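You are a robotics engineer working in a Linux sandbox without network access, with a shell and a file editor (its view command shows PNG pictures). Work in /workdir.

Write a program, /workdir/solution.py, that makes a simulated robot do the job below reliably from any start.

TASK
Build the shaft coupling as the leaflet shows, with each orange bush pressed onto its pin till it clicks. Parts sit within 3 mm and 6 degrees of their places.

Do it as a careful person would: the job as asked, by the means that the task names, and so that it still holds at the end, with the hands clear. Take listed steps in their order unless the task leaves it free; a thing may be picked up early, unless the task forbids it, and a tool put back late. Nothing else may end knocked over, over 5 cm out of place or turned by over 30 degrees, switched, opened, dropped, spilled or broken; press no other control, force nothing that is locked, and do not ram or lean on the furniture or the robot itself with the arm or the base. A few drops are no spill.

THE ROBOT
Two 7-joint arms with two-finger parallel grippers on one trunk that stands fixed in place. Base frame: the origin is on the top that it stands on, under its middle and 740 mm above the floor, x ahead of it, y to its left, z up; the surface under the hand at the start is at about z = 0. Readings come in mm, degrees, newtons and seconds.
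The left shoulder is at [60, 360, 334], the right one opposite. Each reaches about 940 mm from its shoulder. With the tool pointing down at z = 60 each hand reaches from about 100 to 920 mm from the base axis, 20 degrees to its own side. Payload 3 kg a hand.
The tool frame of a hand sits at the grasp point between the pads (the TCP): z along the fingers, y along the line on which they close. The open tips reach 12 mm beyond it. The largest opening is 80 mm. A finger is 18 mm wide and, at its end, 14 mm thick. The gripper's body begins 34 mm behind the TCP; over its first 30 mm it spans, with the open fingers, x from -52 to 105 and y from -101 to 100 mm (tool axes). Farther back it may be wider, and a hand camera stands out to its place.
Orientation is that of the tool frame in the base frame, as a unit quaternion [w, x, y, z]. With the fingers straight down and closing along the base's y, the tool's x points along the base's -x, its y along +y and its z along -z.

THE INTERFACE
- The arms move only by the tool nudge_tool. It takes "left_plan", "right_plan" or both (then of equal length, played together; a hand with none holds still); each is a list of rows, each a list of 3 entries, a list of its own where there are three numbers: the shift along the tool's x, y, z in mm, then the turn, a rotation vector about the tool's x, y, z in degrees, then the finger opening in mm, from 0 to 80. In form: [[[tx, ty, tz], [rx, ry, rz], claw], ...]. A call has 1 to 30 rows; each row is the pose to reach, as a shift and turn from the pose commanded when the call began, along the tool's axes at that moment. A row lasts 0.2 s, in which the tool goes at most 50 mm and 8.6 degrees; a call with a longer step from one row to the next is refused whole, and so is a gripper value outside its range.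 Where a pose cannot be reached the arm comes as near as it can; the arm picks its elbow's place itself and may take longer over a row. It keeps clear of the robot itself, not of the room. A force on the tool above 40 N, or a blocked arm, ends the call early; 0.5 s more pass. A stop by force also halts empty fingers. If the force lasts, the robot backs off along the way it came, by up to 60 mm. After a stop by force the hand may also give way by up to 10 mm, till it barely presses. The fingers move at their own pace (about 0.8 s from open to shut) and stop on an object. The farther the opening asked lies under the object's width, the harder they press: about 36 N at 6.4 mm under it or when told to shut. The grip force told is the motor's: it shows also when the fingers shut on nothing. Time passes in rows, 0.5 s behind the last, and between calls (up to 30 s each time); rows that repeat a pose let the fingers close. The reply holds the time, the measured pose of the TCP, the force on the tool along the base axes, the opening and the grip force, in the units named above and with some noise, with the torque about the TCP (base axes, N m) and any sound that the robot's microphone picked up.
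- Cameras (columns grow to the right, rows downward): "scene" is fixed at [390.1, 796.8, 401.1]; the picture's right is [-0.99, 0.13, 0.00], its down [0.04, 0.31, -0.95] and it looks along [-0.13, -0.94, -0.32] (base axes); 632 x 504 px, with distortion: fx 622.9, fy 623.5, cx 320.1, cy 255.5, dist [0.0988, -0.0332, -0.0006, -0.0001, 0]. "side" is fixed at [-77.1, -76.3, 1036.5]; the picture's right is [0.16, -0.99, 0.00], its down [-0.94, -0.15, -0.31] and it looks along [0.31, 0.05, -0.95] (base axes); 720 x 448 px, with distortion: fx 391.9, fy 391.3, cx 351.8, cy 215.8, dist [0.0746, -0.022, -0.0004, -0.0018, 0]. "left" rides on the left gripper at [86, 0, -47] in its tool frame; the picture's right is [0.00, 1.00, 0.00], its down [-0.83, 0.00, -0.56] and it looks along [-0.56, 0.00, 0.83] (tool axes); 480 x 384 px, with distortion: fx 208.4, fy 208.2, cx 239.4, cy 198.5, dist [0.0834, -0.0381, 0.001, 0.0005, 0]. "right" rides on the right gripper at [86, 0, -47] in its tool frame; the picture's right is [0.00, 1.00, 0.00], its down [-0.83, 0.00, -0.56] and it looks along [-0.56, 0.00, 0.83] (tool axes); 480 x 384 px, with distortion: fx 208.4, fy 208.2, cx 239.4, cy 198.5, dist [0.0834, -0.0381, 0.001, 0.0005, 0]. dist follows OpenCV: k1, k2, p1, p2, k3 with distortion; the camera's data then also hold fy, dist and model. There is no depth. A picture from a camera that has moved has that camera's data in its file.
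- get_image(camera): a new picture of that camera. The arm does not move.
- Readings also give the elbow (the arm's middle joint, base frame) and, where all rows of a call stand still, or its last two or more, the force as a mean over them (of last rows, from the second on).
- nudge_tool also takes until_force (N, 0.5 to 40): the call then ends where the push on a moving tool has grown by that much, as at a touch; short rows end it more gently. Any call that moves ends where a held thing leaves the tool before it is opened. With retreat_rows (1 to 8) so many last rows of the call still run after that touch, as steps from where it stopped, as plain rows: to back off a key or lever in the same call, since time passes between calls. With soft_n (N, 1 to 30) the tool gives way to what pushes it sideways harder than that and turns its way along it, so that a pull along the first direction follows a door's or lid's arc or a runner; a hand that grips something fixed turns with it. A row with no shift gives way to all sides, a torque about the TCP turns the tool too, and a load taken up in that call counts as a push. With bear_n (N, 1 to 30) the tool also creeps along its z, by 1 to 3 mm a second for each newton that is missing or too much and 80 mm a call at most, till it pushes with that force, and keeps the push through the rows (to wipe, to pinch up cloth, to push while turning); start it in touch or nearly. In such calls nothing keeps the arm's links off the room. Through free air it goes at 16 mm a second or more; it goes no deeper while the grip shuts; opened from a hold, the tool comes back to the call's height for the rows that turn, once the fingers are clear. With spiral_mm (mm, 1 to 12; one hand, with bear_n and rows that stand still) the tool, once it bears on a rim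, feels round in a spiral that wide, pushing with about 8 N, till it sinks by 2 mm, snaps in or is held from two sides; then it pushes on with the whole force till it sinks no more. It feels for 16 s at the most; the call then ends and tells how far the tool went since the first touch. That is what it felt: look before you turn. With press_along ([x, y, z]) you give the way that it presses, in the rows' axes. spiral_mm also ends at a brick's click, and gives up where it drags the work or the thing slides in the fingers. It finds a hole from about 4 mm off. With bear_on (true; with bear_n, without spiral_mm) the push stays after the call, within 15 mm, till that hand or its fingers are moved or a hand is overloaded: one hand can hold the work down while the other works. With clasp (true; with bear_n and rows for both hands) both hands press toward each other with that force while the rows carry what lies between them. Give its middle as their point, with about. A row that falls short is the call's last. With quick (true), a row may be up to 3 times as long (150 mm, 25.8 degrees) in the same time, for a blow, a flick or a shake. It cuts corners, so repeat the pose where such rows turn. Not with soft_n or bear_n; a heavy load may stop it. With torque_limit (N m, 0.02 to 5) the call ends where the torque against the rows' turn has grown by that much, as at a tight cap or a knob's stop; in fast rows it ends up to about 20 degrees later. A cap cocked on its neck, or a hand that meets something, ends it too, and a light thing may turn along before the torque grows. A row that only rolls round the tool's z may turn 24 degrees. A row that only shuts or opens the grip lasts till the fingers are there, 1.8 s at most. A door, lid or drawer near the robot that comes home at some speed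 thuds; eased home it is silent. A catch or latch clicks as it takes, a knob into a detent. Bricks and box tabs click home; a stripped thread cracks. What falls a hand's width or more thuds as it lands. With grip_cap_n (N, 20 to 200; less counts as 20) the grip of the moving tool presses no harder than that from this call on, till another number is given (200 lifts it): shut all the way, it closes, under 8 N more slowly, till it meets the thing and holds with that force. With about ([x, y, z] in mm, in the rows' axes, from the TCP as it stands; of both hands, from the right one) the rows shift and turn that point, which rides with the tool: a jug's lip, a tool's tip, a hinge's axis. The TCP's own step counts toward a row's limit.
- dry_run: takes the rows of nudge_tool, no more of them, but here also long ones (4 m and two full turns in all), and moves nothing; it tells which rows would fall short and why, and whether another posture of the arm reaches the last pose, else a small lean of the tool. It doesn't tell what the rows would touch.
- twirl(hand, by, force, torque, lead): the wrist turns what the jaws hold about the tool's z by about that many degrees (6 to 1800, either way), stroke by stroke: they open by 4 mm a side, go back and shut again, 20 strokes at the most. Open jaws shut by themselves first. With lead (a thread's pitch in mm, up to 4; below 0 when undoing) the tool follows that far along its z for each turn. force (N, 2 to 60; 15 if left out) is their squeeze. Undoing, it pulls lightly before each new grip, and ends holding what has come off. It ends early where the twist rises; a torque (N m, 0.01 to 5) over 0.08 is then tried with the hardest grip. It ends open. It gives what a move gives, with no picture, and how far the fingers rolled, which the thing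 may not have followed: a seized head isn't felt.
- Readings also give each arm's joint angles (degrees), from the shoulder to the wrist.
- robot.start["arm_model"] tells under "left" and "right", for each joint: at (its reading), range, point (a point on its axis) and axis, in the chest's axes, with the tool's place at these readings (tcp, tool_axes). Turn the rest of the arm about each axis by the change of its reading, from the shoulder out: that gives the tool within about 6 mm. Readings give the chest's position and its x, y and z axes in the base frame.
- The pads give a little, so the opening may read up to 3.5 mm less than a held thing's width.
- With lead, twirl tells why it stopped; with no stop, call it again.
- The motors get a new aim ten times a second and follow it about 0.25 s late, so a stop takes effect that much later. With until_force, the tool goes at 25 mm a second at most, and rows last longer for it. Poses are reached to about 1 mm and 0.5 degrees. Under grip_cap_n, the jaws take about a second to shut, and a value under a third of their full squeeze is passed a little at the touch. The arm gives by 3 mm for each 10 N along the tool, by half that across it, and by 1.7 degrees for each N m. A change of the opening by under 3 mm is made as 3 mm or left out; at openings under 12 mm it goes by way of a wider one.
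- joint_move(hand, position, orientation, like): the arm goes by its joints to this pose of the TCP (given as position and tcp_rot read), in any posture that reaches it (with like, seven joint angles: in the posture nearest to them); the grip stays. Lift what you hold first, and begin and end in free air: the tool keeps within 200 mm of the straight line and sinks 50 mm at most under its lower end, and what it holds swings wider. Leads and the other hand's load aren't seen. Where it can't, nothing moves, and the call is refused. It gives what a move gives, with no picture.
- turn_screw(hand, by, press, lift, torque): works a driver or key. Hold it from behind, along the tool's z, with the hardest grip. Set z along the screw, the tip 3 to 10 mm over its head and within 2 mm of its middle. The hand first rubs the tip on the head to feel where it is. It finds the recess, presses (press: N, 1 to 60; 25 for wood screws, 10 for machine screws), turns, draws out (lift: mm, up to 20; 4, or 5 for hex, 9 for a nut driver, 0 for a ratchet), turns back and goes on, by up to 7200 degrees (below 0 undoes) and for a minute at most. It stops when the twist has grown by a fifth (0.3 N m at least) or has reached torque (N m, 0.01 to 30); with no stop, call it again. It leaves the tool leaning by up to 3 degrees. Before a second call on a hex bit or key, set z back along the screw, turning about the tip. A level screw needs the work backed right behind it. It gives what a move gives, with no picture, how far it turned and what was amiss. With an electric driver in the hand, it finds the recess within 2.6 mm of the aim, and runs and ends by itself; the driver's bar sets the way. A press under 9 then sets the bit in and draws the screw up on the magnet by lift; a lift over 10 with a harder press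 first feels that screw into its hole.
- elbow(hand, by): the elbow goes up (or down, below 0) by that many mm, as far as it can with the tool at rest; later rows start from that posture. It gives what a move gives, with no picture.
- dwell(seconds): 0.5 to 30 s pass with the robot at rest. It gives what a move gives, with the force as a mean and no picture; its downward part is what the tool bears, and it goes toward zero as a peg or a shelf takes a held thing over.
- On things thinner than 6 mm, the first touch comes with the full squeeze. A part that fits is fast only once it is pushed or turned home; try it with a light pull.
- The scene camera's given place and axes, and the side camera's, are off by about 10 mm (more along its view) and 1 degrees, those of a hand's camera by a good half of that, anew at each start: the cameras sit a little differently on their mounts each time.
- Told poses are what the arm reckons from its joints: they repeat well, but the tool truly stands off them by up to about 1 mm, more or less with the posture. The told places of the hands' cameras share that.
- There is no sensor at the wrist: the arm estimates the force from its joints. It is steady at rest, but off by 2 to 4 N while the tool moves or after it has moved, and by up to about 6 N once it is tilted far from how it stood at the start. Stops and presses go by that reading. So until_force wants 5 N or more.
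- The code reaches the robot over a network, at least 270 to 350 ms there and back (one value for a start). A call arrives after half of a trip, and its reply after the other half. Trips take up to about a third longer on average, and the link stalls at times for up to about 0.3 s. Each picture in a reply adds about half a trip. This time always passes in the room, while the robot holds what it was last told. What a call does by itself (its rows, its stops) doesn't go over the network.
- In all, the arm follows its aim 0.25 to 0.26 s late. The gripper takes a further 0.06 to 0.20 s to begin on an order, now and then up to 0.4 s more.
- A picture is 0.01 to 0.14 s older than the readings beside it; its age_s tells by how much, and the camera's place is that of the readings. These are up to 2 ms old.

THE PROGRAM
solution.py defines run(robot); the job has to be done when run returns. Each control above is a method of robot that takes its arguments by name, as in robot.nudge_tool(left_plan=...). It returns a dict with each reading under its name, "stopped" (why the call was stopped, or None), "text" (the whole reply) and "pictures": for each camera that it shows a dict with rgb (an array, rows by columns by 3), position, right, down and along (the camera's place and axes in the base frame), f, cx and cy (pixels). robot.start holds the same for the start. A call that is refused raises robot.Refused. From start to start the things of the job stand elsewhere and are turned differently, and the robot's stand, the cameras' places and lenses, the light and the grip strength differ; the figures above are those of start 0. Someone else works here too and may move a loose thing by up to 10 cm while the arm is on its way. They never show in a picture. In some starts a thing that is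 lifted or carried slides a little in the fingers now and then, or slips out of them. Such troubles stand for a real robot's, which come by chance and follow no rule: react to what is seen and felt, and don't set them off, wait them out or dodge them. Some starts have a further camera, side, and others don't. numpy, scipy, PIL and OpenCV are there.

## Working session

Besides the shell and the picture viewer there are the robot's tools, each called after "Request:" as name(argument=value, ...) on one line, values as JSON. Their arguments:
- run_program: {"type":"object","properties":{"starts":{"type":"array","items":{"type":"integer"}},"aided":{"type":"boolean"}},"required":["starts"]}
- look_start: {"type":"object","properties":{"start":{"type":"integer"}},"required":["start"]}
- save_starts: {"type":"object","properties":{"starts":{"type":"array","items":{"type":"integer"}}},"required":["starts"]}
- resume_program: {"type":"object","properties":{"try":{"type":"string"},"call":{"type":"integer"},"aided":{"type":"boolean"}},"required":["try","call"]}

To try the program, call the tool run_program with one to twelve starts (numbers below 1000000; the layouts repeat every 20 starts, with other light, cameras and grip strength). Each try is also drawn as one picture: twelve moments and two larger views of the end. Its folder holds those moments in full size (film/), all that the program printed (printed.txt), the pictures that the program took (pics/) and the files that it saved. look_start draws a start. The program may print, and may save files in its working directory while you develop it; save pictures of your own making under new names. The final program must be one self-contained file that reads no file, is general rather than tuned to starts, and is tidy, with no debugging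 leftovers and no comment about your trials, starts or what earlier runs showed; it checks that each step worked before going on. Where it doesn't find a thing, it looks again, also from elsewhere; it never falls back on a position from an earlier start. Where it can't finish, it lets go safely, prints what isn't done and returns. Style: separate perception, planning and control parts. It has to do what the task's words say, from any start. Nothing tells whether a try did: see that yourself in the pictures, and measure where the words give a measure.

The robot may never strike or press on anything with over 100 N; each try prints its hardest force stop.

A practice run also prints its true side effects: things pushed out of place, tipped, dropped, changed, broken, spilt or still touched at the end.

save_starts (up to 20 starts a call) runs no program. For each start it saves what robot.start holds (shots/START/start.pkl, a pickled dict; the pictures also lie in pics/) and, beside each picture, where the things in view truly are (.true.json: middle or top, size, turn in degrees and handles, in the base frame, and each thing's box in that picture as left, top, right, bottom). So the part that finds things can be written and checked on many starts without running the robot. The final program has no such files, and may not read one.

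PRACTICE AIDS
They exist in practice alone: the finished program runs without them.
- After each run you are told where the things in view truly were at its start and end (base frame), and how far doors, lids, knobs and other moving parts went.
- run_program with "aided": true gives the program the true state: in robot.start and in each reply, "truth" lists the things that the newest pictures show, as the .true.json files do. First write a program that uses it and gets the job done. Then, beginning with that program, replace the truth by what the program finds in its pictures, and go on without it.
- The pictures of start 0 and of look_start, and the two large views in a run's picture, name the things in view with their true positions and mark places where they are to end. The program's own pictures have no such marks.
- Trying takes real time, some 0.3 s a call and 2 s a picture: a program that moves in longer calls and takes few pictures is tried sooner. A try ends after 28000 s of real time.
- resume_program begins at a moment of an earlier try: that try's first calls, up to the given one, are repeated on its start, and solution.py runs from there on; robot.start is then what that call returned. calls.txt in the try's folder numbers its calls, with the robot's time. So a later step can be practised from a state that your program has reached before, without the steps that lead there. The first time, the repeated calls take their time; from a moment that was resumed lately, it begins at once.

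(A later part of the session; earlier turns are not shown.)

View /workdir/v/a.png

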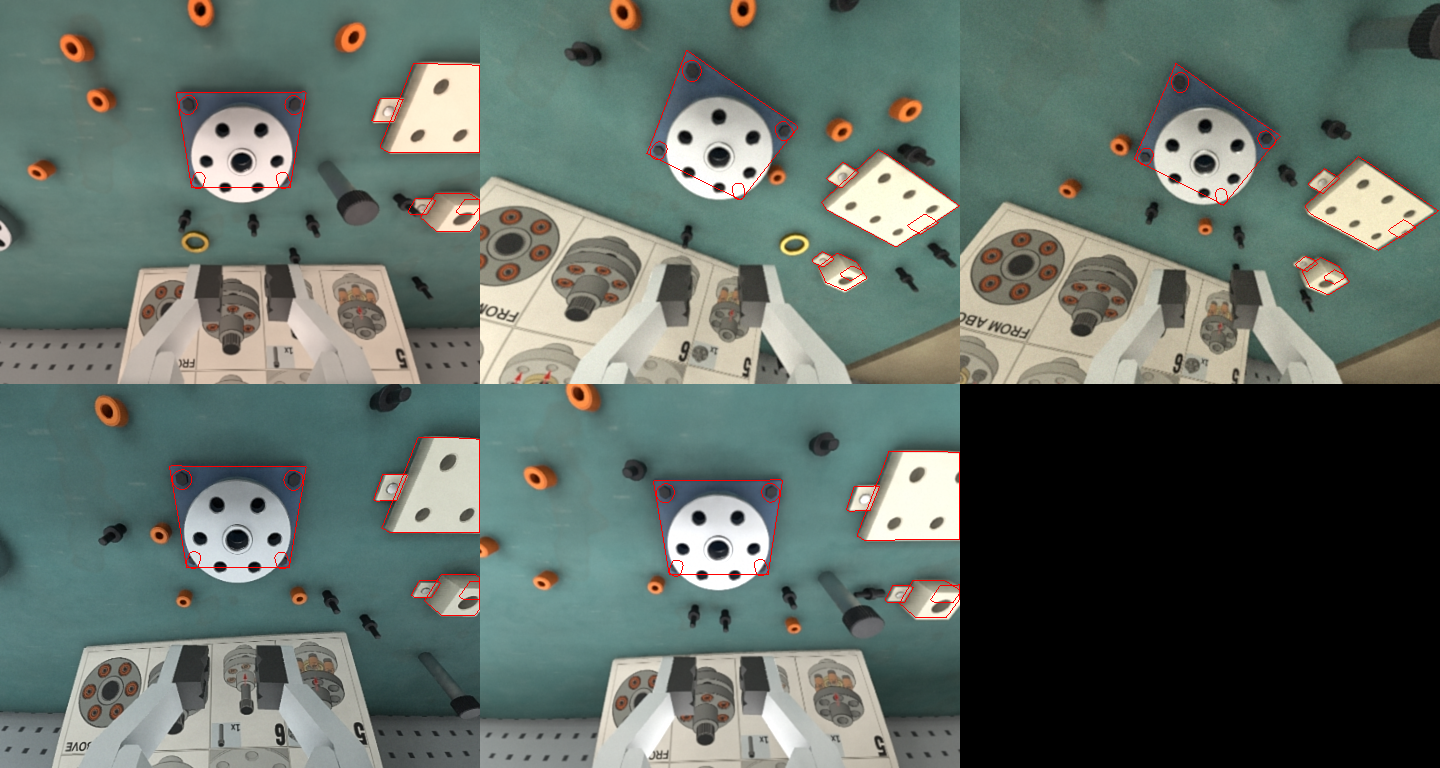

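```bash
cd /workdir && wc -l src/*.py && cat src/00_head.py src/10_geometry.py src/11_solids.py src/12_parts.py src/13_bench.py
```

```text
   17 src/00_head.py
   64 src/10_geometry.py
   90 src/11_solids.py
  119 src/12_parts.py
   24 src/13_bench.py
  132 src/20_view.py
  189 src/21_fit.py
  212 src/22_find.py
  119 src/23_scene.py
   64 src/30_kin.py
   39 src/32_body.py
  130 src/33_motion.py
  245 src/34_grasp.py
  181 src/40_arm.py
   78 src/41_survey.py
  140 src/42_handle.py
   87 src/43_job.py
 1930 total
"""Builds the pin-and-bush shaft coupling of the leaflet.

Order of work: brass ring over the spigot, six drive pins, six bushes pressed
till they click, upper half over the bushes, line-up bar through both halves.

The file has four parts: geometry, perception, planning and control.
Lengths are in mm, forces in N, and angles in radians unless a name says "deg".
"""
from dataclasses import dataclass, field, replace
from itertools import chain, islice

import cv2
import numpy as np
from scipy import ndimage
from scipy.sparse.csgraph import dijkstra
from scipy.spatial.transform import Rotation

# =============================================================================
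# Geometry
# =============================================================================

HANDS = ("left", "right")
SIDE, OTHER = {"left": 1, "right": -1}, {"left": "right", "right": "left"}
UP = np.array([0.0, 0.0, 1.0])
DOWN_POSE = np.diag([-1.0, 1.0, -1.0])


def unit(v):
    v = np.asarray(v, float)
    return v / np.maximum(np.linalg.norm(v, axis=-1, keepdims=True), 1e-12)


def wrap(angle, period=2 * np.pi):
    return (angle + period / 2) % period - period / 2


def axis_turn(angle, axis):
    """Rotation matrices about x (0), y (1) or z (2), for any array of angles."""
    angle = np.asarray(angle, float)
    i, j = (axis + 1) % 3, (axis + 2) % 3
    out = np.zeros(angle.shape + (3, 3))
    out[..., axis, axis] = 1
    out[..., i, i] = out[..., j, j] = np.cos(angle)
    out[..., j, i] = np.sin(angle)
    out[..., i, j] = -out[..., j, i]
    return out


def rotvec_matrix(vector):
    return Rotation.from_rotvec(vector).as_matrix()


def matrix_rotvec(matrix):
    return Rotation.from_matrix(matrix).as_rotvec()


def tool_pose(yaw=0.0, pitch=0.0):
    """Fingers down, turned about the vertical; pitch above 0 lowers the camera's side."""
    return axis_turn(yaw, 2) @ axis_turn(-np.asarray(pitch, float), 1) @ DOWN_POSE


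def yaw_of(rot):
    return np.arctan2(-rot[0, 1], rot[1, 1])


def frame_along(axis):
    """A rotation whose z is the given axis: the shortest turn from the vertical."""
    cross = np.cross(UP, axis)
    sine = np.linalg.norm(cross)
    if sine < 1e-9:
        return np.eye(3) if axis[2] > 0 else np.diag([1.0, -1.0, -1.0])
    return rotvec_matrix(cross / sine * np.arctan2(sine, axis[2]))


def heading(angle):
    angle = np.asarray(angle, float)
    return np.stack([np.cos(angle), np.sin(angle), np.zeros_like(angle)], -1)


def yaw_about_z(rot):
    return np.arctan2(rot[1, 0], rot[0, 0])

class Convex:
    """The space behind a set of planes (point, outward normal)."""

    def __init__(self, planes, centre=(0, 0, 0), reach=np.inf):
        self.normals = unit([normal for _, normal in planes])
        self.offsets = np.einsum("ij,ij->i", self.normals, np.array([p for p, _ in planes], float))
        self.centre, self.reach = np.asarray(centre, float), reach

    def distance(self, points):
        return (points @ self.normals.T - self.offsets).max(-1)

    def crossing(self, eye, rays, margin=0.0):
        """Where each line eye + t * ray enters and leaves the solid, as values of t."""
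        slope = rays @ self.normals.T
        t = (self.offsets + margin - self.normals @ eye) / np.where(np.abs(slope) < 1e-9, 1e-9, slope)
        return np.where(slope <= -1e-9, t, -np.inf).max(-1), np.where(slope > -1e-9, t, np.inf).min(-1)


class Box(Convex):
    """An upright box."""

    def __init__(self, centre, size, z_range, yaw=0.0):
        centre = np.array([centre[0], centre[1], np.mean(z_range)])
        self.half = np.array([size[0], size[1], z_range[1] - z_range[0]]) / 2
        self.rot = axis_turn(yaw, 2)
        planes = [(centre + s * half * axis, s * axis) for half, axis in zip(self.half, self.rot.T) for s in (-1, 1)]
        super().__init__(planes, centre, np.linalg.norm(self.half))

    def distance(self, points):
        out = np.abs((points - self.centre) @ self.rot) - self.half
        return np.linalg.norm(np.maximum(out, 0), axis=-1) + np.minimum(out.max(-1), 0)


class Cylinder:
    """A flat-ended cylinder between two points."""

    def __init__(self, a, b, radius):
        a, b = np.asarray(a, float), np.asarray(b, float)
        self.centre, self.axis = (a + b) / 2, unit(b - a)
        self.half, self.radius = np.linalg.norm(b - a) / 2, radius
        self.reach = np.hypot(self.half, radius)

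    def distance(self, points):
        offset = points - self.centre
        along = offset @ self.axis
        side = np.sqrt(np.maximum((offset ** 2).sum(-1) - along ** 2, 0)) - self.radius
        end = np.abs(along) - self.half
        return np.hypot(np.maximum(side, 0), np.maximum(end, 0)) + np.minimum(np.maximum(side, end), 0)

    def crossing(self, eye, rays, margin=0.0):
        offset = eye - self.centre
        height, climb = offset @ self.axis, rays @ self.axis
        a = np.maximum((rays ** 2).sum(-1) - climb ** 2, 1e-9)
        b = rays @ offset - climb * height
        square = b * b - a * (offset @ offset - height ** 2 - (self.radius + margin) ** 2)
        root = np.sqrt(np.maximum(square, 0))
        climb = np.where(np.abs(climb) < 1e-9, 1e-9, climb)
        middle, span = -height / climb, (self.half + margin) / np.abs(climb)
        enter = np.where(square > 0, np.maximum((-b - root) / a, middle - span), np.inf)
        return enter, np.minimum((root - b) / a, middle + span)


def clearance(solids, points, radii=0.0, horizon=80.0):
    """Least gap between the solids and each set of spheres (..., n, 3), up to the horizon."""
    flat = points.reshape(-1, 3)
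    slack = horizon + np.max(radii)
    low, high = flat.min(0) - slack, flat.max(0) + slack
    gap = np.full(points.shape[:-2], horizon)
    for solid in solids:
        if np.all(solid.centre + solid.reach > low) and np.all(solid.centre - solid.reach < high):
            gap = np.minimum(gap, (solid.distance(points) - radii).min(-1))
    return gap


def shadowed(solids, eye, points, margin=0.0, depth=1.0):
    """Which points (n, 3) have one of the solids between them and the eye."""
    hidden = np.zeros(len(points), bool)
    if len(points) == 0 or len(solids) == 0:
        return hidden
    rays = points - eye
    middle = unit(rays.mean(0))
    spread = np.arccos(np.clip(unit(rays) @ middle, -1, 1)).max()
    towards = np.array([solid.centre for solid in solids]) - eye
    size = (np.array([solid.reach for solid in solids]) + 2 * abs(margin)) / np.linalg.norm(towards, axis=1)
    apart = np.arccos(np.clip(unit(towards) @ middle, -1, 1))
    for index in np.flatnonzero((size >= 1) | (apart < spread + np.arcsin(np.minimum(size, 1)))):
        enter, leave = solids[index].crossing(eye, rays, margin)
        hidden |= (enter < leave) & (enter < depth) & (leave > 0)
    return hidden

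@dataclass(frozen=True)
class Shape:
    """A turned part: its sections (radius, from, to) along its axis, from its foot up."""

    material: str
    sections: tuple
    bevel: float = 1.0
    bore: float = 0.0
    holes: float = 0.0

    @property
    def height(self):
        return self.sections[-1][2]

    @property
    def radius(self):
        return max(radius for radius, _, _ in self.sections)

    @property
    def rise(self):
        """By how much its axis climbs when it lies on its side."""
        return max(np.arctan2(radius - self.sections[0][0], start) for radius, start, _ in self.sections)


SHAPES = {
    "lower half": Shape("steel", ((50.0, 0.0, 50.0),), holes=6.0),
    "ring": Shape("brass", ((21.0, 0.0, 8.0),), bevel=0.4, bore=15.0),
    "pin": Shape("dark", ((6.0, 0.0, 15.0), (8.5, 15.0, 22.0), (4.0, 22.0, 40.0)), bevel=1.2),
    "bush": Shape("orange", ((9.5, 0.0, 18.0),), bevel=1.4, bore=4.3),
    "upper half": Shape("steel", ((49.5, 0.0, 18.0), (20.5, 18.0, 44.0)), bore=9.8, holes=10.1),
    "bar": Shape("dark", ((9.5, 0.0, 75.0), (15.0, 75.0, 93.0))),
}
HOLE_CIRCLE, HOLE_PITCH = 34.75, np.pi / 3
STEPS = {"ring": 1, "pin": 6, "bush": 6, "upper half": 1, "bar": 1}
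# Height of each part's foot when it is home, how far above that it first meets its seat,
# and within how much of home a light push has to end for the part to be in.
SEATS = {"ring": (50.0, 3.0, 1.6), "pin": (35.0, 15.0, 6.0), "bush": (57.0, 18.0, 7.0),
         "upper half": (58.0, 17.0, 3.5), "bar": (27.0, 75.0, 9.0)}
LEAFLET_SIZE = (420.0, 195.0, 268.0)
PLATE_SIZE = (130.0, 110.0)
TAB_HEIGHT, PLATE_HEIGHT, BOLT_HEIGHT, BOLT_INSET = 7.0, 8.0, 16.0, 11.0


@dataclass(eq=False)
class Part:
    """A part with the place of its foot; the z of its frame is its axis."""

    kind: str
    place: np.ndarray
    rot: np.ndarray

    @property
    def shape(self):
        return SHAPES[self.kind]

    @property
    def axis(self):
        return self.rot[:, 2]

    @property
    def middle(self):
        return self.along(self.shape.height / 2)

    @property
    def upright(self):
        return self.axis[2] > np.cos(np.radians(20))

    @property
    def heights(self):
        """The heights of its lowest and its highest point."""
        lean = np.hypot(*self.axis[:2])
        rims = [self.along(end)[2] + side * radius * lean for radius, *ends in self.shape.sections for end in ends for side in (-1, 1)]
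        return min(rims), max(rims)

    def along(self, height):
        return self.place + height * self.axis

    def to_base(self, points):
        return self.place + points @ self.rot.T

    def holes(self):
        """The middles of a coupling half's six holes, on the top of its flange."""
        return self.to_base(HOLE_CIRCLE * heading(np.arange(6) * HOLE_PITCH) + self.shape.sections[0][2] * UP)

    def solids(self):
        if self.kind == "ring":
            corners = self.to_base(18.3 * heading(np.linspace(0, 2 * np.pi, 11)) + 4 * UP)
            return [Cylinder(1.1 * a - 0.1 * b, 1.1 * b - 0.1 * a, 4.2) for a, b in zip(corners, corners[1:])]
        return [Cylinder(self.along(a), self.along(b), radius) for radius, a, b in self.shape.sections]

    def moved(self, shift=np.zeros(3), turn=np.eye(3), pivot=None):
        pivot = self.middle if pivot is None else pivot
        return Part(self.kind, pivot + shift + turn @ (self.place - pivot), turn @ self.rot)

    def in_frame_of(self, place, rot):
        """The part in the frame of a tool at that pose."""
        return Part(self.kind, (self.place - place) @ rot, rot.T @ self.rot)

    def seen_from(self, place, rot):
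        """The reverse: a part given in the tool frame, in the base frame."""
        return Part(self.kind, place + rot @ self.place, rot @ self.rot)


def standing(kind, place, yaw=0.0):
    return Part(kind, np.array(place, float), axis_turn(yaw, 2))


def lying(kind, place, bearing):
    """A part at rest on its side, its middle above a place and its axis along a bearing."""
    shape = SHAPES[kind]
    foot, rise = shape.sections[0][0], shape.rise
    axis = np.cos(rise) * heading(bearing) + np.sin(rise) * UP
    back = shape.height / 2 * np.cos(rise) * heading(bearing)
    return Part(kind, np.asarray(place, float) - back + foot * np.cos(rise) * UP, frame_along(axis))


def solids_of(parts):
    return [solid for part in parts for solid in part.solids()]

# The parts of the robot that do not move: the two arm bases and the camera mast.
MAST = [Cylinder([0, 0, 0], [0, 0, 72], 51), Cylinder([0, 0, 0], [0, 0, 92], 36), Box([-26, 0], [200, 52], (88, 108)),
        Cylinder([0, 0, 100], [-150, 0, 900], 21), Box([-150, 0], [260, 300], (820, 1100))]


def arm_base(shoulder):
    x, y, z = shoulder
    return [Cylinder([x, y, 0], [x, y, z], 58), Cylinder([x, y, 0], [x, y, 60], 65), Cylinder([x, y, 0], [x, y, 30], 72),
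            Box([x - 75, y], [160, 194], (0, 20)), Box([x - 65, y], [130, 150], (0, 100)), Box([x - 55, y], [110, 124], (0, 140))]


def keep_out(shoulder):
    """The zone round an arm's base that the robot does not let a hand enter."""
    x, y, _ = shoulder
    return [Cylinder([x, y, 42], [x, y, 140], 104.5), Cylinder([x, y, 0], [x, y, 42], 80)]


TABLE = Convex([([0, 0, 0], UP)])
WALL = Convex([([740, 0, 0], [-1, 0, 0])])
# No loose part stands higher than this; a travelling hand keeps above it.
PARTS_HEIGHT = 96.0
# Holds the leaflet wherever it stands, until it has been seen.
LEAFLET_ZONE = Convex([([400, 0, 0], [-1, 0, 0.6]), ([0, 0, 268], UP)])
```

```bash
cd /workdir && cat src/20_view.py src/21_fit.py src/22_find.py
```

```text
# =============================================================================
# Perception
# =============================================================================


def ramp(value, low, high):
    """0 at low, 1 at high, linear between."""
    return np.clip((value - low) / (high - low), 0, 1)


def against_mat(rgb):
    """The picture divided by the mat's local colour, which takes out light and colour cast."""
    picture = rgb.astype(np.float32) + 4
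    small = cv2.resize(picture, None, fx=0.125, fy=0.125, interpolation=cv2.INTER_AREA)
    tint = np.log(small[..., ::2] / small[..., 1:2])
    green = (tint[..., 0] < -0.12) & (tint[..., 1] < 0.2) & (tint[..., 1] < -0.6 * tint[..., 0])
    if green.sum() < 20:
        green[:] = True
    usual = np.median(tint[green], 0)
    weight = (np.abs(tint - usual).max(-1) < 0.1) & green
    weight = (weight if weight.sum() >= 20 else green).astype(np.float32)
    overall = (small * weight[..., None]).sum((0, 1)) / weight.sum()
    total = cv2.GaussianBlur(small * weight[..., None], (0, 0), 4) + 0.01 * overall
    mat = total / (cv2.GaussianBlur(weight, (0, 0), 4)[..., None] + 0.01)
    return picture / cv2.resize(mat, rgb.shape[1::-1], interpolation=cv2.INTER_LINEAR)


def colour_maps(rgb):
    """Per material, how surely each pixel shows it (0 to 1), and a channel that has its edges."""
    relative = against_mat(rgb)
    r, g, b = cv2.split(cv2.GaussianBlur(relative, (0, 0), 0.7))
    red, blue = np.log((r + 0.08) / (g + 0.08)), np.log((b + 0.08) / (g + 0.08))
    strength, hue = np.hypot(red, blue), np.degrees(np.arctan2(-blue, red))
    plain = ramp(blue, 0.3, 0.2) * ramp(blue, -0.4, -0.25) * ramp(red, 0.65, 0.5)
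    evidence = {
        "mat": ramp(np.abs(red), 0.2, 0.12) * ramp(np.abs(blue), 0.2, 0.12) * ramp(g, 0.45, 0.6),
        "dark": ramp(g - 1.1 * np.clip(red, 0, 0.3), 0.66, 0.48) * plain,
        "orange": ramp(strength, 0.5, 0.68) * ramp(np.abs(hue - 22), 21, 15),
        "brass": ramp(strength, 0.4, 0.58) * ramp(np.abs(hue - 62), 23, 17),
        "steel": ramp(r, 1.05, 1.35) * ramp(red, 0.1, 0.2) * plain,
    }
    r, g, b = cv2.split(relative)
    edges = {"dark": 0.3 * r - g - 0.3 * b, "orange": 0.4 * (r - g) - 0.8 * b,
             "brass": 0.2 * (r + g) - 1.1 * b, "steel": 0.5 * r}
    return evidence, edges


def finger_solids(place, rot, opening):
    """The two fingers, each as a tip and a widening root."""
    solids = []
    for side in (-1, 1):
        inner = opening / 2
        for (z0, y0, x0), (z1, y1, x1) in (((12, 14, 9), (-7, 16, 9.5)), ((-7, 16, 9.5), (-40, 35, 12))):
            planes = [([0, inner, z0], [0, -1, 0]), ([0, 0, z0], [0, 0, 1]), ([0, 0, z1], [0, 0, -1]),
                      ([0, inner + y0, z0], [0, z0 - z1, y1 - y0]),
                      ([x0, 0, z0], [z0 - z1, 0, x1 - x0]), ([-x0, 0, z0], [z1 - z0, 0, x1 - x0])]
            axes = rot * [1, side, 1]
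            solids.append(Convex([(place + axes @ p, axes @ n) for p, n in planes],
                                 place + axes @ [0, inner + y1 / 2, (z0 + z1) / 2], 28))
    return solids


class Mount:
    """Where a hand's camera sits in the tool frame: first as told, then as measured."""

    def __init__(self, picture, place, rot):
        self.told = rot.T @ picture_axes(picture)
        self.turn = self.told.copy()
        self.offset = rot.T @ (np.asarray(picture["position"]) - place)


def picture_axes(picture):
    axes = np.stack([picture["right"], picture["down"], picture["along"]], 1)
    return Rotation.from_matrix(axes).as_matrix()


class View:
    """One picture of a hand camera, with the pose it was taken from."""

    def __init__(self, picture, mount, place, opening):
        self.mount, self.place = mount, np.asarray(place, float)
        self.rot = picture_axes(picture) @ mount.told.T
        self.in_the_way = finger_solids(self.place, self.rot, opening)
        self.focal = np.array([picture["f"], picture.get("fy", picture["f"])])
        self.middle = np.array([picture["cx"], picture["cy"]])
        self.lens = picture.get("dist", np.zeros(5))
        self.size = np.array(picture["rgb"].shape[1::-1])
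        self.evidence, self.edges = colour_maps(picture["rgb"])

    @property
    def eye(self):
        return self.place + self.rot @ self.mount.offset

    @property
    def axes(self):
        return self.rot @ self.mount.turn

    def distort(self, flat):
        k1, k2, p1, p2, k3 = self.lens
        x, y = flat[..., 0], flat[..., 1]
        square = np.minimum(x * x + y * y, 2.4)
        gain = 1 + square * (k1 + square * (k2 + square * k3))
        return np.stack([x * gain + 2 * p1 * x * y + p2 * (square + 2 * x * x),
                         y * gain + 2 * p2 * x * y + p1 * (square + 2 * y * y)], -1)

    def project(self, points):
        local = (points - self.eye) @ self.axes
        flat = np.clip(local[..., :2] / np.maximum(local[..., 2:], 1e-3), -5, 5)
        return self.distort(flat) * self.focal + self.middle

    def on_plane(self, pixels, height):
        """The points at a height that the pixels look at."""
        wanted = (pixels - self.middle) / self.focal
        flat = wanted
        for _ in range(6):
            flat = flat + wanted - self.distort(flat)
        rays = np.concatenate([flat, np.ones_like(flat[..., :1])], -1) @ self.axes.T
        return self.eye + rays * (height - self.eye[2]) / np.minimum(rays[..., 2:], -0.02)

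    def in_frame(self, pixels, border=3):
        return np.all((pixels > border) & (pixels < self.size - 1 - border), -1)

    def sees(self, points, solids=(), margin=1.5):
        """Which points are in the picture and behind neither the hand nor the solids."""
        seen = self.in_frame(self.project(points))
        seen[seen] = ~shadowed(self.in_the_way + list(solids), self.eye, points[seen], margin)
        return seen

    @staticmethod
    def sample(channel, pixels):
        return ndimage.map_coordinates(channel, [pixels[..., 1], pixels[..., 0]], order=1, mode="nearest")

def silhouette(part, eye, grow=0.0):
    """Points of a part's outline as seen from the eye, with their tangents and outward normals."""
    shape = part.shape
    shown = []
    for radius, low, high in shape.sections[-1:] if part.kind == "bar" else shape.sections:
        inner = max(low, shape.bevel), min(high, shape.height - shape.bevel)
        shown.append((radius + grow, inner[0] - grow, inner[1] + grow))
        if inner != (low, high) and grow == 0:
            shown.append((radius - shape.bevel, low, high))
    eye_local = (eye - part.place) @ part.rot
    out = []
    for radius, low, high in shown:
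        radial = heading(np.linspace(0, 2 * np.pi, int(16 + 1.2 * radius), endpoint=False))
        facing = radial @ eye_local > radius
        for height, sign in ((low, -1), (high, 1)):
            rim = radial[facing != (sign * (eye_local[2] - height) > 0)]
            out.append([radius * rim + height * UP, np.cross(UP, rim), rim + sign * UP])
        if np.hypot(*eye_local[:2]) > radius:
            grazing = np.arccos(radius / np.hypot(*eye_local[:2])) * np.array([-1, 1])
            sides = heading(np.arctan2(eye_local[1], eye_local[0]) + grazing)
            heights = np.linspace(low, high, int((high - low) / 3) + 3)[1:-1]
            sides, heights = np.repeat(sides, len(heights), 0), np.tile(heights, 2)[:, None]
            out.append([radius * sides + heights * UP, np.tile(UP, (len(sides), 1)), sides])
    points, tangents, normals = (np.concatenate(column) @ part.rot.T for column in zip(*out))
    points += part.place
    own = [Cylinder(part.along(a), part.along(b), r) for r, a, b in shown]
    keep = ~shadowed(own, eye, points + 0.3 * unit(normals), depth=np.inf)
    return points[keep], tangents[keep], normals[keep]


def face_rims(part, eye, grow=0.0):
    """As silhouette, for the rims on a part's upper faces: of its holes, bore and outside."""
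    shape = part.shape
    circles = [(np.array([0, 0, top]), radius + grow, 1) for radius, _, top in shape.sections]
    if shape.bore:
        circles.append((np.array([0, 0, shape.height]), shape.bore - grow, -1))
    if shape.holes:
        circles += [(centre, shape.holes - grow, -1) for centre in (part.holes() - part.place) @ part.rot]
    out = []
    for centre, radius, sign in circles:
        radial = heading(np.linspace(0, 2 * np.pi, int(14 + radius), endpoint=False))
        out.append([centre + radius * radial, np.cross(UP, radial), sign * radial])
    points, tangents, normals = (np.concatenate(column) @ part.rot.T for column in zip(*out))
    points += part.place
    flange = (points - part.place) @ part.axis < shape.height - 1
    keep = ~(flange & shadowed(part.solids()[1:], eye, points, 1.5))
    return points[keep], tangents[keep], normals[keep]


def outline(part, eye, grow=0.0):
    """The edges by which a part is known. Steel sides mirror the mat, so are left out."""
    return (face_rims if part.shape.material == "steel" else silhouette)(part, eye, grow)


def likeness(part, views, solids):
    """How well a part explains the pictures (1 at best), and how many whole views of it that rests on."""
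    total = weight = 0.0
    for view in views:
        if not view.in_frame(view.project(part.middle), -20):
            continue
        inner, outer = outline(part, view.eye, -2.0)[0], outline(part, view.eye, 3.0)[0]
        seen_in, seen_out = view.sees(inner, solids), view.sees(outer, solids)
        share = min(seen_in.mean(), seen_out.mean())
        if share > 0.25:
            evidence = view.evidence[part.shape.material]
            fill = view.sample(evidence, view.project(inner[seen_in])).mean()
            leak = view.sample(evidence, view.project(outer[seen_out])).mean()
            total += share * (fill - leak)
            weight += share
    return total / max(weight, 1e-9), weight


def edge_misses(part, view, solids, reach):
    """Outline points, how far (px) the picture's edge lies outside each, and its change per mm moved."""
    points, tangents, normals = outline(part, view.eye)
    seen = view.sees(points, solids, 2.5)
    points, tangents, normals = points[seen], tangents[seen], normals[seen]
    pixels = view.project(points)
    slopes = (view.project(points[:, None] + 0.1 * np.eye(3)) - pixels[:, None]) / 0.1
    across = unit(np.einsum("ni,nij->nj", tangents, slopes)[:, ::-1] * [1, -1])
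    gains = np.einsum("nij,nj->ni", slopes, across)
    sign = np.sign((gains * normals).sum(1))[:, None]
    steps = np.arange(-reach - 1.5, reach + 1.6, 0.25)
    profile = view.sample(view.edges[part.shape.material], pixels[:, None] + (sign * across)[:, None] * steps[:, None])
    fall = -4 * ndimage.gaussian_filter1d(profile, 2.5, axis=1, order=1)
    best = 5 + (fall * np.exp(-0.25 * (steps / reach) ** 2))[:, 5:-5].argmax(1)
    before, peak, after = (fall[np.arange(len(best)), best + k] for k in (-1, 0, 1))
    misses = steps[best] + 0.25 * np.clip(0.5 * (before - after) / np.minimum(before - 2 * peak + after, -1e-6), -1, 1)
    found = (peak > 0.05) & (peak >= before) & (peak >= after)
    return points[found], misses[found], (sign * gains)[found]


def robust_step(slopes, misses, sigmas, drift):
    """The change of the unknowns that best removes the misses, given their spreads and drift so far."""
    prior = 1 / np.square(sigmas)
    weights = np.ones(len(misses))
    for scale in (2.0, 1.0, 0.6, 0.45, 0.45):
        weighted = slopes.T * weights
        step = np.linalg.solve(weighted @ slopes + np.diag(prior), weighted @ misses - prior * drift)
        weights = 1 / (1 + ((misses - slopes @ step) / scale) ** 2)
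    return step


def twist_slopes(points, gains, pivot, basis):
    """How the misses change with a shift along, and a turn about, each axis of the basis."""
    return np.hstack([gains @ basis, np.cross(points - pivot, gains) @ basis])


ON_TABLE = (20, 20, 1e-4, 1e-6, 1e-6, 0.5)
RESTING = (20, 20, 0.4, 1e-6, 1e-6, 0.5)
LEVEL = (20, 20, 20, 1e-6, 1e-6, 0.5)
FREE = (20, 20, 20, 0.3, 0.3, 0.3)


def fit_group(parts, views, solids, sigmas=ON_TABLE, reaches=(4, 3, 2), basis=np.eye(3), pivot=None):
    """The parts moved as one onto their edges in the views; sigmas say how freely they shift and turn."""
    views = [view for view in views if view.in_frame(view.project(parts[0].middle), -30)]
    sigmas, drift = np.r_[sigmas, [0.3] * len(parts)], np.zeros(6 + len(parts))
    for reach in reaches if views else ():
        centre = parts[0].middle if pivot is None else pivot
        slopes, misses = [], []
        for index, part in enumerate(parts):
            others = list(solids) + solids_of(other for other in parts if other is not part)
            for view in views:
                points, miss, gains = edge_misses(part, view, others, reach)
                # Blur and shadow thicken each part all round by an unknown amount.
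                thicker = np.tile(np.arange(len(parts)) == index, (len(miss), 1))
                slopes.append(np.c_[twist_slopes(points, gains, centre, basis), thicker])
                misses.append(miss)
        step = robust_step(np.concatenate(slopes), np.concatenate(misses), sigmas, drift)
        parts = [part.moved(basis @ step[:3], rotvec_matrix(basis @ step[3:6]), centre) for part in parts]
        drift[:6] += step[:6]
    return parts


def fit_part(part, *args, **options):
    return fit_group([part], *args, **options)[0]


def fit_held(held, view, solids):
    """A held part (in the tool frame) as a view shows it; it is taken to slide mainly downward."""
    part, drops = held.seen_from(view.place, view.rot), np.arange(-6, 16.0)
    scores = np.array([likeness(part.moved(-drop * UP), [view], solids)[0] for drop in drops])
    drop = drops[scores > scores.max() - 0.06].mean()
    if abs(drop) > 2.8 and scores.max() > max(scores[drops == 0] + 0.2, 0.5):
        part = part.moved(-drop * UP)
    if held.shape.holes:
        part = fit_part(part, [view], solids, (2, 2, 0.03, 0.01, 0.05, 0.1), basis=axis_turn(yaw_of(view.rot), 2), pivot=view.place)
    return part.in_frame_of(view.place, view.rot)


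def calibrate(mount, sightings):
    """Corrects a camera's mount so that all views show the lower half in one place; returns that.

    Each sighting is a view, the lower half as that view alone puts it, and how
    far (mm) the arm's own reckoning of its place may be off against the first view.
    """
    flange = sightings[0][1]
    yaw = yaw_about_z(flange.rot)
    flange = standing(flange.kind, [*flange.place[:2], 0], yaw)
    marks = [view.project(standing(own.kind, own.place, yaw + wrap(yaw_about_z(own.rot) - yaw, HOLE_PITCH)).holes())
             for view, own, _ in sightings]
    sigmas = np.r_[[8] * 3, [0.02] * 3, 50, 50, 0.01, 1e-6, 1e-6, 1, np.repeat([s for _, _, s in sightings], 3)]
    drift = np.zeros(len(sigmas))
    for reach in (0, 0, 0, 4, 3, 2, 2):
        slopes, misses = [], []
        for index, (view, _, _) in enumerate(sightings):
            own = slice(12 + 3 * index, 15 + 3 * index)
            seen = flange.moved(drift[own])
            points, miss, gains = edge_misses(seen, view, (), reach) if reach else point_misses(seen.holes(), view, marks[index])
            rows = np.zeros((len(miss), len(sigmas)))
            rows[:, :6] = -twist_slopes(points, gains, view.eye, view.rot)
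            rows[:, 6:12] = twist_slopes(points, gains, flange.place, np.eye(3))
            rows[:, own] = gains
            slopes.append(rows)
            misses.append(miss)
        step = robust_step(np.concatenate(slopes), np.concatenate(misses), sigmas, drift)
        mount.offset, mount.turn = mount.offset + step[:3], rotvec_matrix(step[3:6]) @ mount.turn
        flange = flange.moved(step[6:9], rotvec_matrix(step[9:12]), flange.place)
        drift += step
    return flange


def point_misses(points, view, targets):
    """As edge_misses, for points whose places in the picture are known."""
    pixels = view.project(points)
    slopes = (view.project(points[:, None] + 0.1 * np.eye(3)) - pixels[:, None]) / 0.1
    return np.repeat(points, 2, 0), (targets - pixels).ravel(), slopes.transpose(0, 2, 1).reshape(-1, 3)

# The part of the bench that is searched, as a grid of points 2 mm apart.
CELL = 2.0
BENCH = np.stack(np.meshgrid(np.arange(-40, 720, CELL), np.arange(-620, 620, CELL), [0.0], indexing="ij"), -1)[:, :, 0]


def top_down(view, channel, height):
    """A channel of a view as it falls on the bench grid at a height, and where the view sees that."""
    pixels = view.project(BENCH + height * UP).astype(np.float32)
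    coarse = BENCH[::3, ::3] + height * UP
    seen = view.in_frame(pixels[::3, ::3])
    seen[seen] = ~shadowed(view.in_the_way, view.eye, coarse[seen], 6)
    seen = cv2.erode(seen.astype(np.uint8), np.ones((3, 3))).repeat(3, 0).repeat(3, 1)[:len(BENCH), :BENCH.shape[1]]
    return cv2.remap(channel, pixels, None, cv2.INTER_LINEAR), seen > 0


def match_half(kind, view, solids):
    """The coupling half that matches one view best, by its bright face with six holes, and its score."""
    shape = SHAPES[kind]
    face, seen = top_down(view, view.evidence["steel"], shape.sections[0][2])
    face = np.where(seen, face, 0.5).astype(np.float32)
    grid = np.stack(np.mgrid[-30:31, -30:31], -1) * CELL
    radius = np.linalg.norm(grid, axis=-1)
    around = (radius > shape.radius + 3) & (radius < shape.radius + 9)
    yaws, scores = np.arange(6) * HOLE_PITCH / 6, []
    for yaw in yaws:
        holes = HOLE_CIRCLE * heading(yaw + np.arange(6) * HOLE_PITCH)[:, :2]
        to_hole = np.linalg.norm(grid[:, :, None] - holes, axis=-1).min(-1) - shape.holes
        metal, hole = (to_hole > 1.5) & (radius > 24) & (radius < shape.radius - 2), to_hole < -1
        scores.append(cv2.filter2D(face, -1, metal / metal.sum() - 0.65 * hole / hole.sum() - 0.35 * around / around.sum()))
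    best = np.max(scores, 0)
    peaks = np.argwhere((best == cv2.dilate(best, np.ones((21, 21)))) & (best > 0.45))
    found = []
    for i, j in peaks:
        part = standing(kind, BENCH[i, j], yaws[np.argmax([score[i, j] for score in scores])])
        if view.sees(part.holes(), solids).sum() >= 4:
            part = fit_part(part, [view], solids, LEVEL, (6, 4, 3, 2))
            found.append((likeness(part, [view], solids), part))
    return max(((score * min(1, weight / 0.7), part) for (score, weight), part in found),
               key=lambda entry: entry[0], default=(0.0, None))


def mean_map(views, material, height):
    """A material's evidence on the bench grid, averaged over the views; NaN where none sees."""
    total = count = 0.0
    for view in views:
        value, seen = top_down(view, view.evidence[material], height)
        total, count = total + value * seen, count + seen
    return np.where(count > 0, total / np.maximum(count, 1), np.nan)


def patches(mask, width):
    """The grid points of each connected patch of a mask that is at least so wide (mm)."""
    kernel = np.ones((int(width / CELL) | 1,) * 2)
    count, labels = cv2.connectedComponents(cv2.morphologyEx(mask.astype(np.uint8), cv2.MORPH_OPEN, kernel))
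    return [BENCH[labels == label] for label in range(1, count)]


def box_around(points, height):
    centre, size, angle = cv2.minAreaRect(points[:, :2].astype(np.float32))
    return Box(centre, np.array(size) + CELL, (0, height), np.radians(angle))


def covered(solids, height, margin):
    """The cells of the bench grid that lie within the solids, at a height."""
    return clearance(solids, (BENCH + height * UP)[:, :, None]) < margin


def find_leaflet(views, solids):
    """The leaflet's easel as a wedge, from the long straight edge where it hides the mat."""
    width, depth, height = LEAFLET_SIZE
    mat = mean_map(views, "mat", 1)
    hidden = cv2.morphologyEx(((mat < 0.3) & ~covered(solids, 5, 10)).astype(np.uint8), cv2.MORPH_OPEN, np.ones((21, 21))) > 0
    before = np.roll(cv2.blur(np.nan_to_num(mat), (1, 9)), 6, 0) > 0.6
    front = BENCH[hidden & ~np.roll(hidden, 1, 0) & before]
    best = front[:0]
    for bearing in np.radians(np.arange(-40, 40.1, 0.5)):
        ahead = front @ heading(bearing)
        counts, bins = np.histogram(ahead, np.arange(0, 1000, 2.0))
        line = front[np.abs(ahead - bins[np.convolve(counts, [1, 1, 1], "same").argmax()] - 1) < 3]
        best = line if len(line) > len(best) else best
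    if len(best) * CELL < 0.4 * width:
        return None
    back = unit([1, -np.polyfit(best[:, 1], best[:, 0], 1)[0], 0])
    side = np.cross(UP, back)
    across = best @ side
    across = across[np.abs(across - np.median(across)) < 0.7 * width]
    half = width / 2 + abs(width - np.ptp(across)) / 2
    foot = back * ((best @ back).mean() - 3) + side * (across.min() + across.max()) / 2
    return Convex([(foot, depth * UP - height * back), (foot + depth * back, back), (height * UP, UP), (foot, -UP),
                   (foot + half * side, side), (foot - half * side, -side)],
                  foot + depth / 2 * back + height / 2 * UP, np.linalg.norm([half, depth / 2, height / 2]))


def top_height(points, views):
    """The height at which the views agree best on the pattern of a pale thing's top."""
    heights, spreads = np.arange(8, 61, 2.0), []
    for height in heights:
        at = points + height * UP
        values = np.array([np.where(v.sees(at), v.sample(v.evidence["steel"], v.project(at)), np.nan) for v in views])
        values = values[:, np.isfinite(values).sum(0) > 1]
        spreads.append(np.nanvar(values, 0).mean() if values.size else 0.0)
    return heights[::-1][np.argmin(spreads[::-1])]


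def find_plate(views, flange):
    """The fixture's plate and its bolts, turned so that they cover the least of what shows as mat."""
    near = np.linalg.norm(BENCH - flange.place, axis=-1) < np.hypot(*PLATE_SIZE) / 2
    points, mat = BENCH[near] + UP, np.nan_to_num(mean_map(views, "mat", PLATE_HEIGHT)[near])
    plate = min((Box(flange.place, PLATE_SIZE, (0, PLATE_HEIGHT), yaw) for yaw in np.radians(np.arange(180))),
                key=lambda box: mat[box.distance(points) < 0].mean())
    corners = [flange.place + plate.rot @ ((plate.half - BOLT_INSET) * [i, j, 0]) for i in (-1, 1) for j in (-1, 1)]
    return [plate] + [Cylinder(corner, corner + BOLT_HEIGHT * UP, 8) for corner in corners]


def find_furniture(views, flange, solids):
    """Boxes around what is fixed to the bench: the pale blocks, their tabs and the fixture's plate."""
    mat = mean_map(views, "mat", 4)
    pale = (mean_map(views, "steel", 4) > 0.7) & (mat < 0.08) & ~covered(solids + flange.solids(), 4, 25)
    pale = ndimage.binary_fill_holes(pale)
    inside = cv2.dilate((mat > 0.5).astype(np.uint8), np.ones((5, 5))) > 0
    inside = ndimage.binary_fill_holes(inside)
    bodies = [p for p in patches(pale & inside, 34) if len(p) * CELL ** 2 < 200 ** 2]
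    boxes = [box_around(points, top_height(points[::3], views) + 2) for points in bodies]
    boxes += [box_around(points, TAB_HEIGHT) for points in patches(pale & inside & ~covered(boxes, 4, 1), 9)
              if clearance(boxes, points) < 6]
    return boxes + find_plate(views, flange)


def blobs(view, kind, solids):
    """The pixels of each patch on the mat that could be a part of a kind and no known solid accounts for."""
    shape = SHAPES[kind]
    mask = cv2.morphologyEx((view.evidence[shape.material] > 0.5).astype(np.uint8), cv2.MORPH_OPEN, np.ones((2, 2)))
    pixels = np.argwhere(mask)[:, ::-1]
    known = pixels[shadowed(view.in_the_way + solids, view.eye, view.on_plane(pixels, 0), 2.5)]
    mask[known[:, 1], known[:, 0]] = 0
    _, labels, stats, _ = cv2.connectedComponentsWithStats(mask)
    found = []
    for label in np.flatnonzero(stats[1:, cv2.CC_STAT_AREA] > 20) + 1:
        blob = (labels == label).astype(np.uint8)
        pixels = np.argwhere(blob)[:, ::-1].astype(float)
        scale = (view.on_plane(pixels.mean(0), shape.height / 2) - view.eye) @ view.axes[:, 2] / view.focal[0]
        length = np.ptp(pixels, axis=0).max() * scale
        around = np.argwhere(cv2.dilate(blob, np.ones((15, 15))) > cv2.dilate(blob, np.ones((9, 9))))[:, ::-1]
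        around = around[~shadowed(view.in_the_way + solids, view.eye, view.on_plane(around, 0), 2.5)]
        if (len(pixels) * scale ** 2 > shape.radius ** 2 and length < 3 * max(shape.height, shape.radius)
                and len(around) and view.evidence["mat"][around[:, 1], around[:, 0]].mean() > 0.6):
            found.append(pixels)
    return found


def guesses(kind, view, pixels, floor):
    """Poses at rest on a floor in which a part would give a blob: standing first, then lying."""
    shape = SHAPES[kind]
    _, low, high = shape.sections[-1] if kind == "bar" else (0, 0, shape.height)
    centre = view.on_plane(pixels.mean(0), floor + (low + high) / 2)
    yield standing(kind, [*centre[:2], floor])
    if kind == "ring":
        return
    points = view.on_plane(pixels, floor + shape.radius)[:, :2]
    longest = np.linalg.eigh(np.cov(points.T))[1][:, 1]
    for turn in {"pin": (0, 180), "bush": (0, 45, 90, 135), "bar": range(0, 360, 30)}[kind]:
        bearing = np.arctan2(longest[1], longest[0]) + np.radians(turn)
        back = (low + high - shape.height) / 2 * heading(bearing)
        yield lying(kind, np.array([*points.mean(0), floor]) - back, bearing)


def mat_around(part, views, solids):
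    """The share of the bench around a part that shows as mat, in the view where it is greatest."""
    ring = part.middle * [1, 1, 0] + (part.shape.height / 2 + 25) * heading(np.arange(24) * np.pi / 12)
    shares = [0.0]
    for view in views:
        seen = view.sees(ring, solids + part.solids())
        if seen.sum() > 5:
            shares.append(view.sample(view.evidence["mat"], view.project(ring[seen])).mean())
    return max(shares)


def best_guess(kind, view, pixels, views, solids):
    """The pose that explains a blob best in all views, with its score."""
    best = (0.0, None)
    for part in guesses(kind, view, pixels, 0.0):
        if likeness(part, [view], solids)[0] > 0.15:
            part = fit_part(fit_part(part, [view], solids, reaches=(5, 3)), views, solids, RESTING)
            score, weight = likeness(part, views, solids)
            score *= min(1.0, weight / 0.8) * min(1.0, mat_around(part, views, solids) / 0.85)
            if score > best[0] and clearance(solids, part.middle[None]) > 2:
                best = (score, part)
            if best[0] > 0.85:
                break
    return best


def find_parts(kind, views, solids, least=0.55):
    """The parts of a kind that the views show outside the known solids, the surest first."""
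    if kind == "upper half":
        matches = [match_half(kind, view, solids)[1] for view in views]
        fitted = [fit_part(part, views, solids, RESTING) for part in matches if part is not None]
        scored = [(likeness(part, views, solids)[0], part) for part in fitted]
    else:
        scored, sure = [], []
        for view in views:
            for pixels in blobs(view, kind, solids + solids_of(sure)):
                score, part = best_guess(kind, view, pixels, views, solids + solids_of(sure))
                scored.append((score, part))
                if score > 0.8:
                    sure.append(part)
    found = []
    for score, part in sorted((entry for entry in scored if entry[0] > least), key=lambda entry: -entry[0]):
        if all(np.linalg.norm(part.middle - other.middle) > 1.5 * part.shape.radius for other in found):
            found.append(part)
    return found
```

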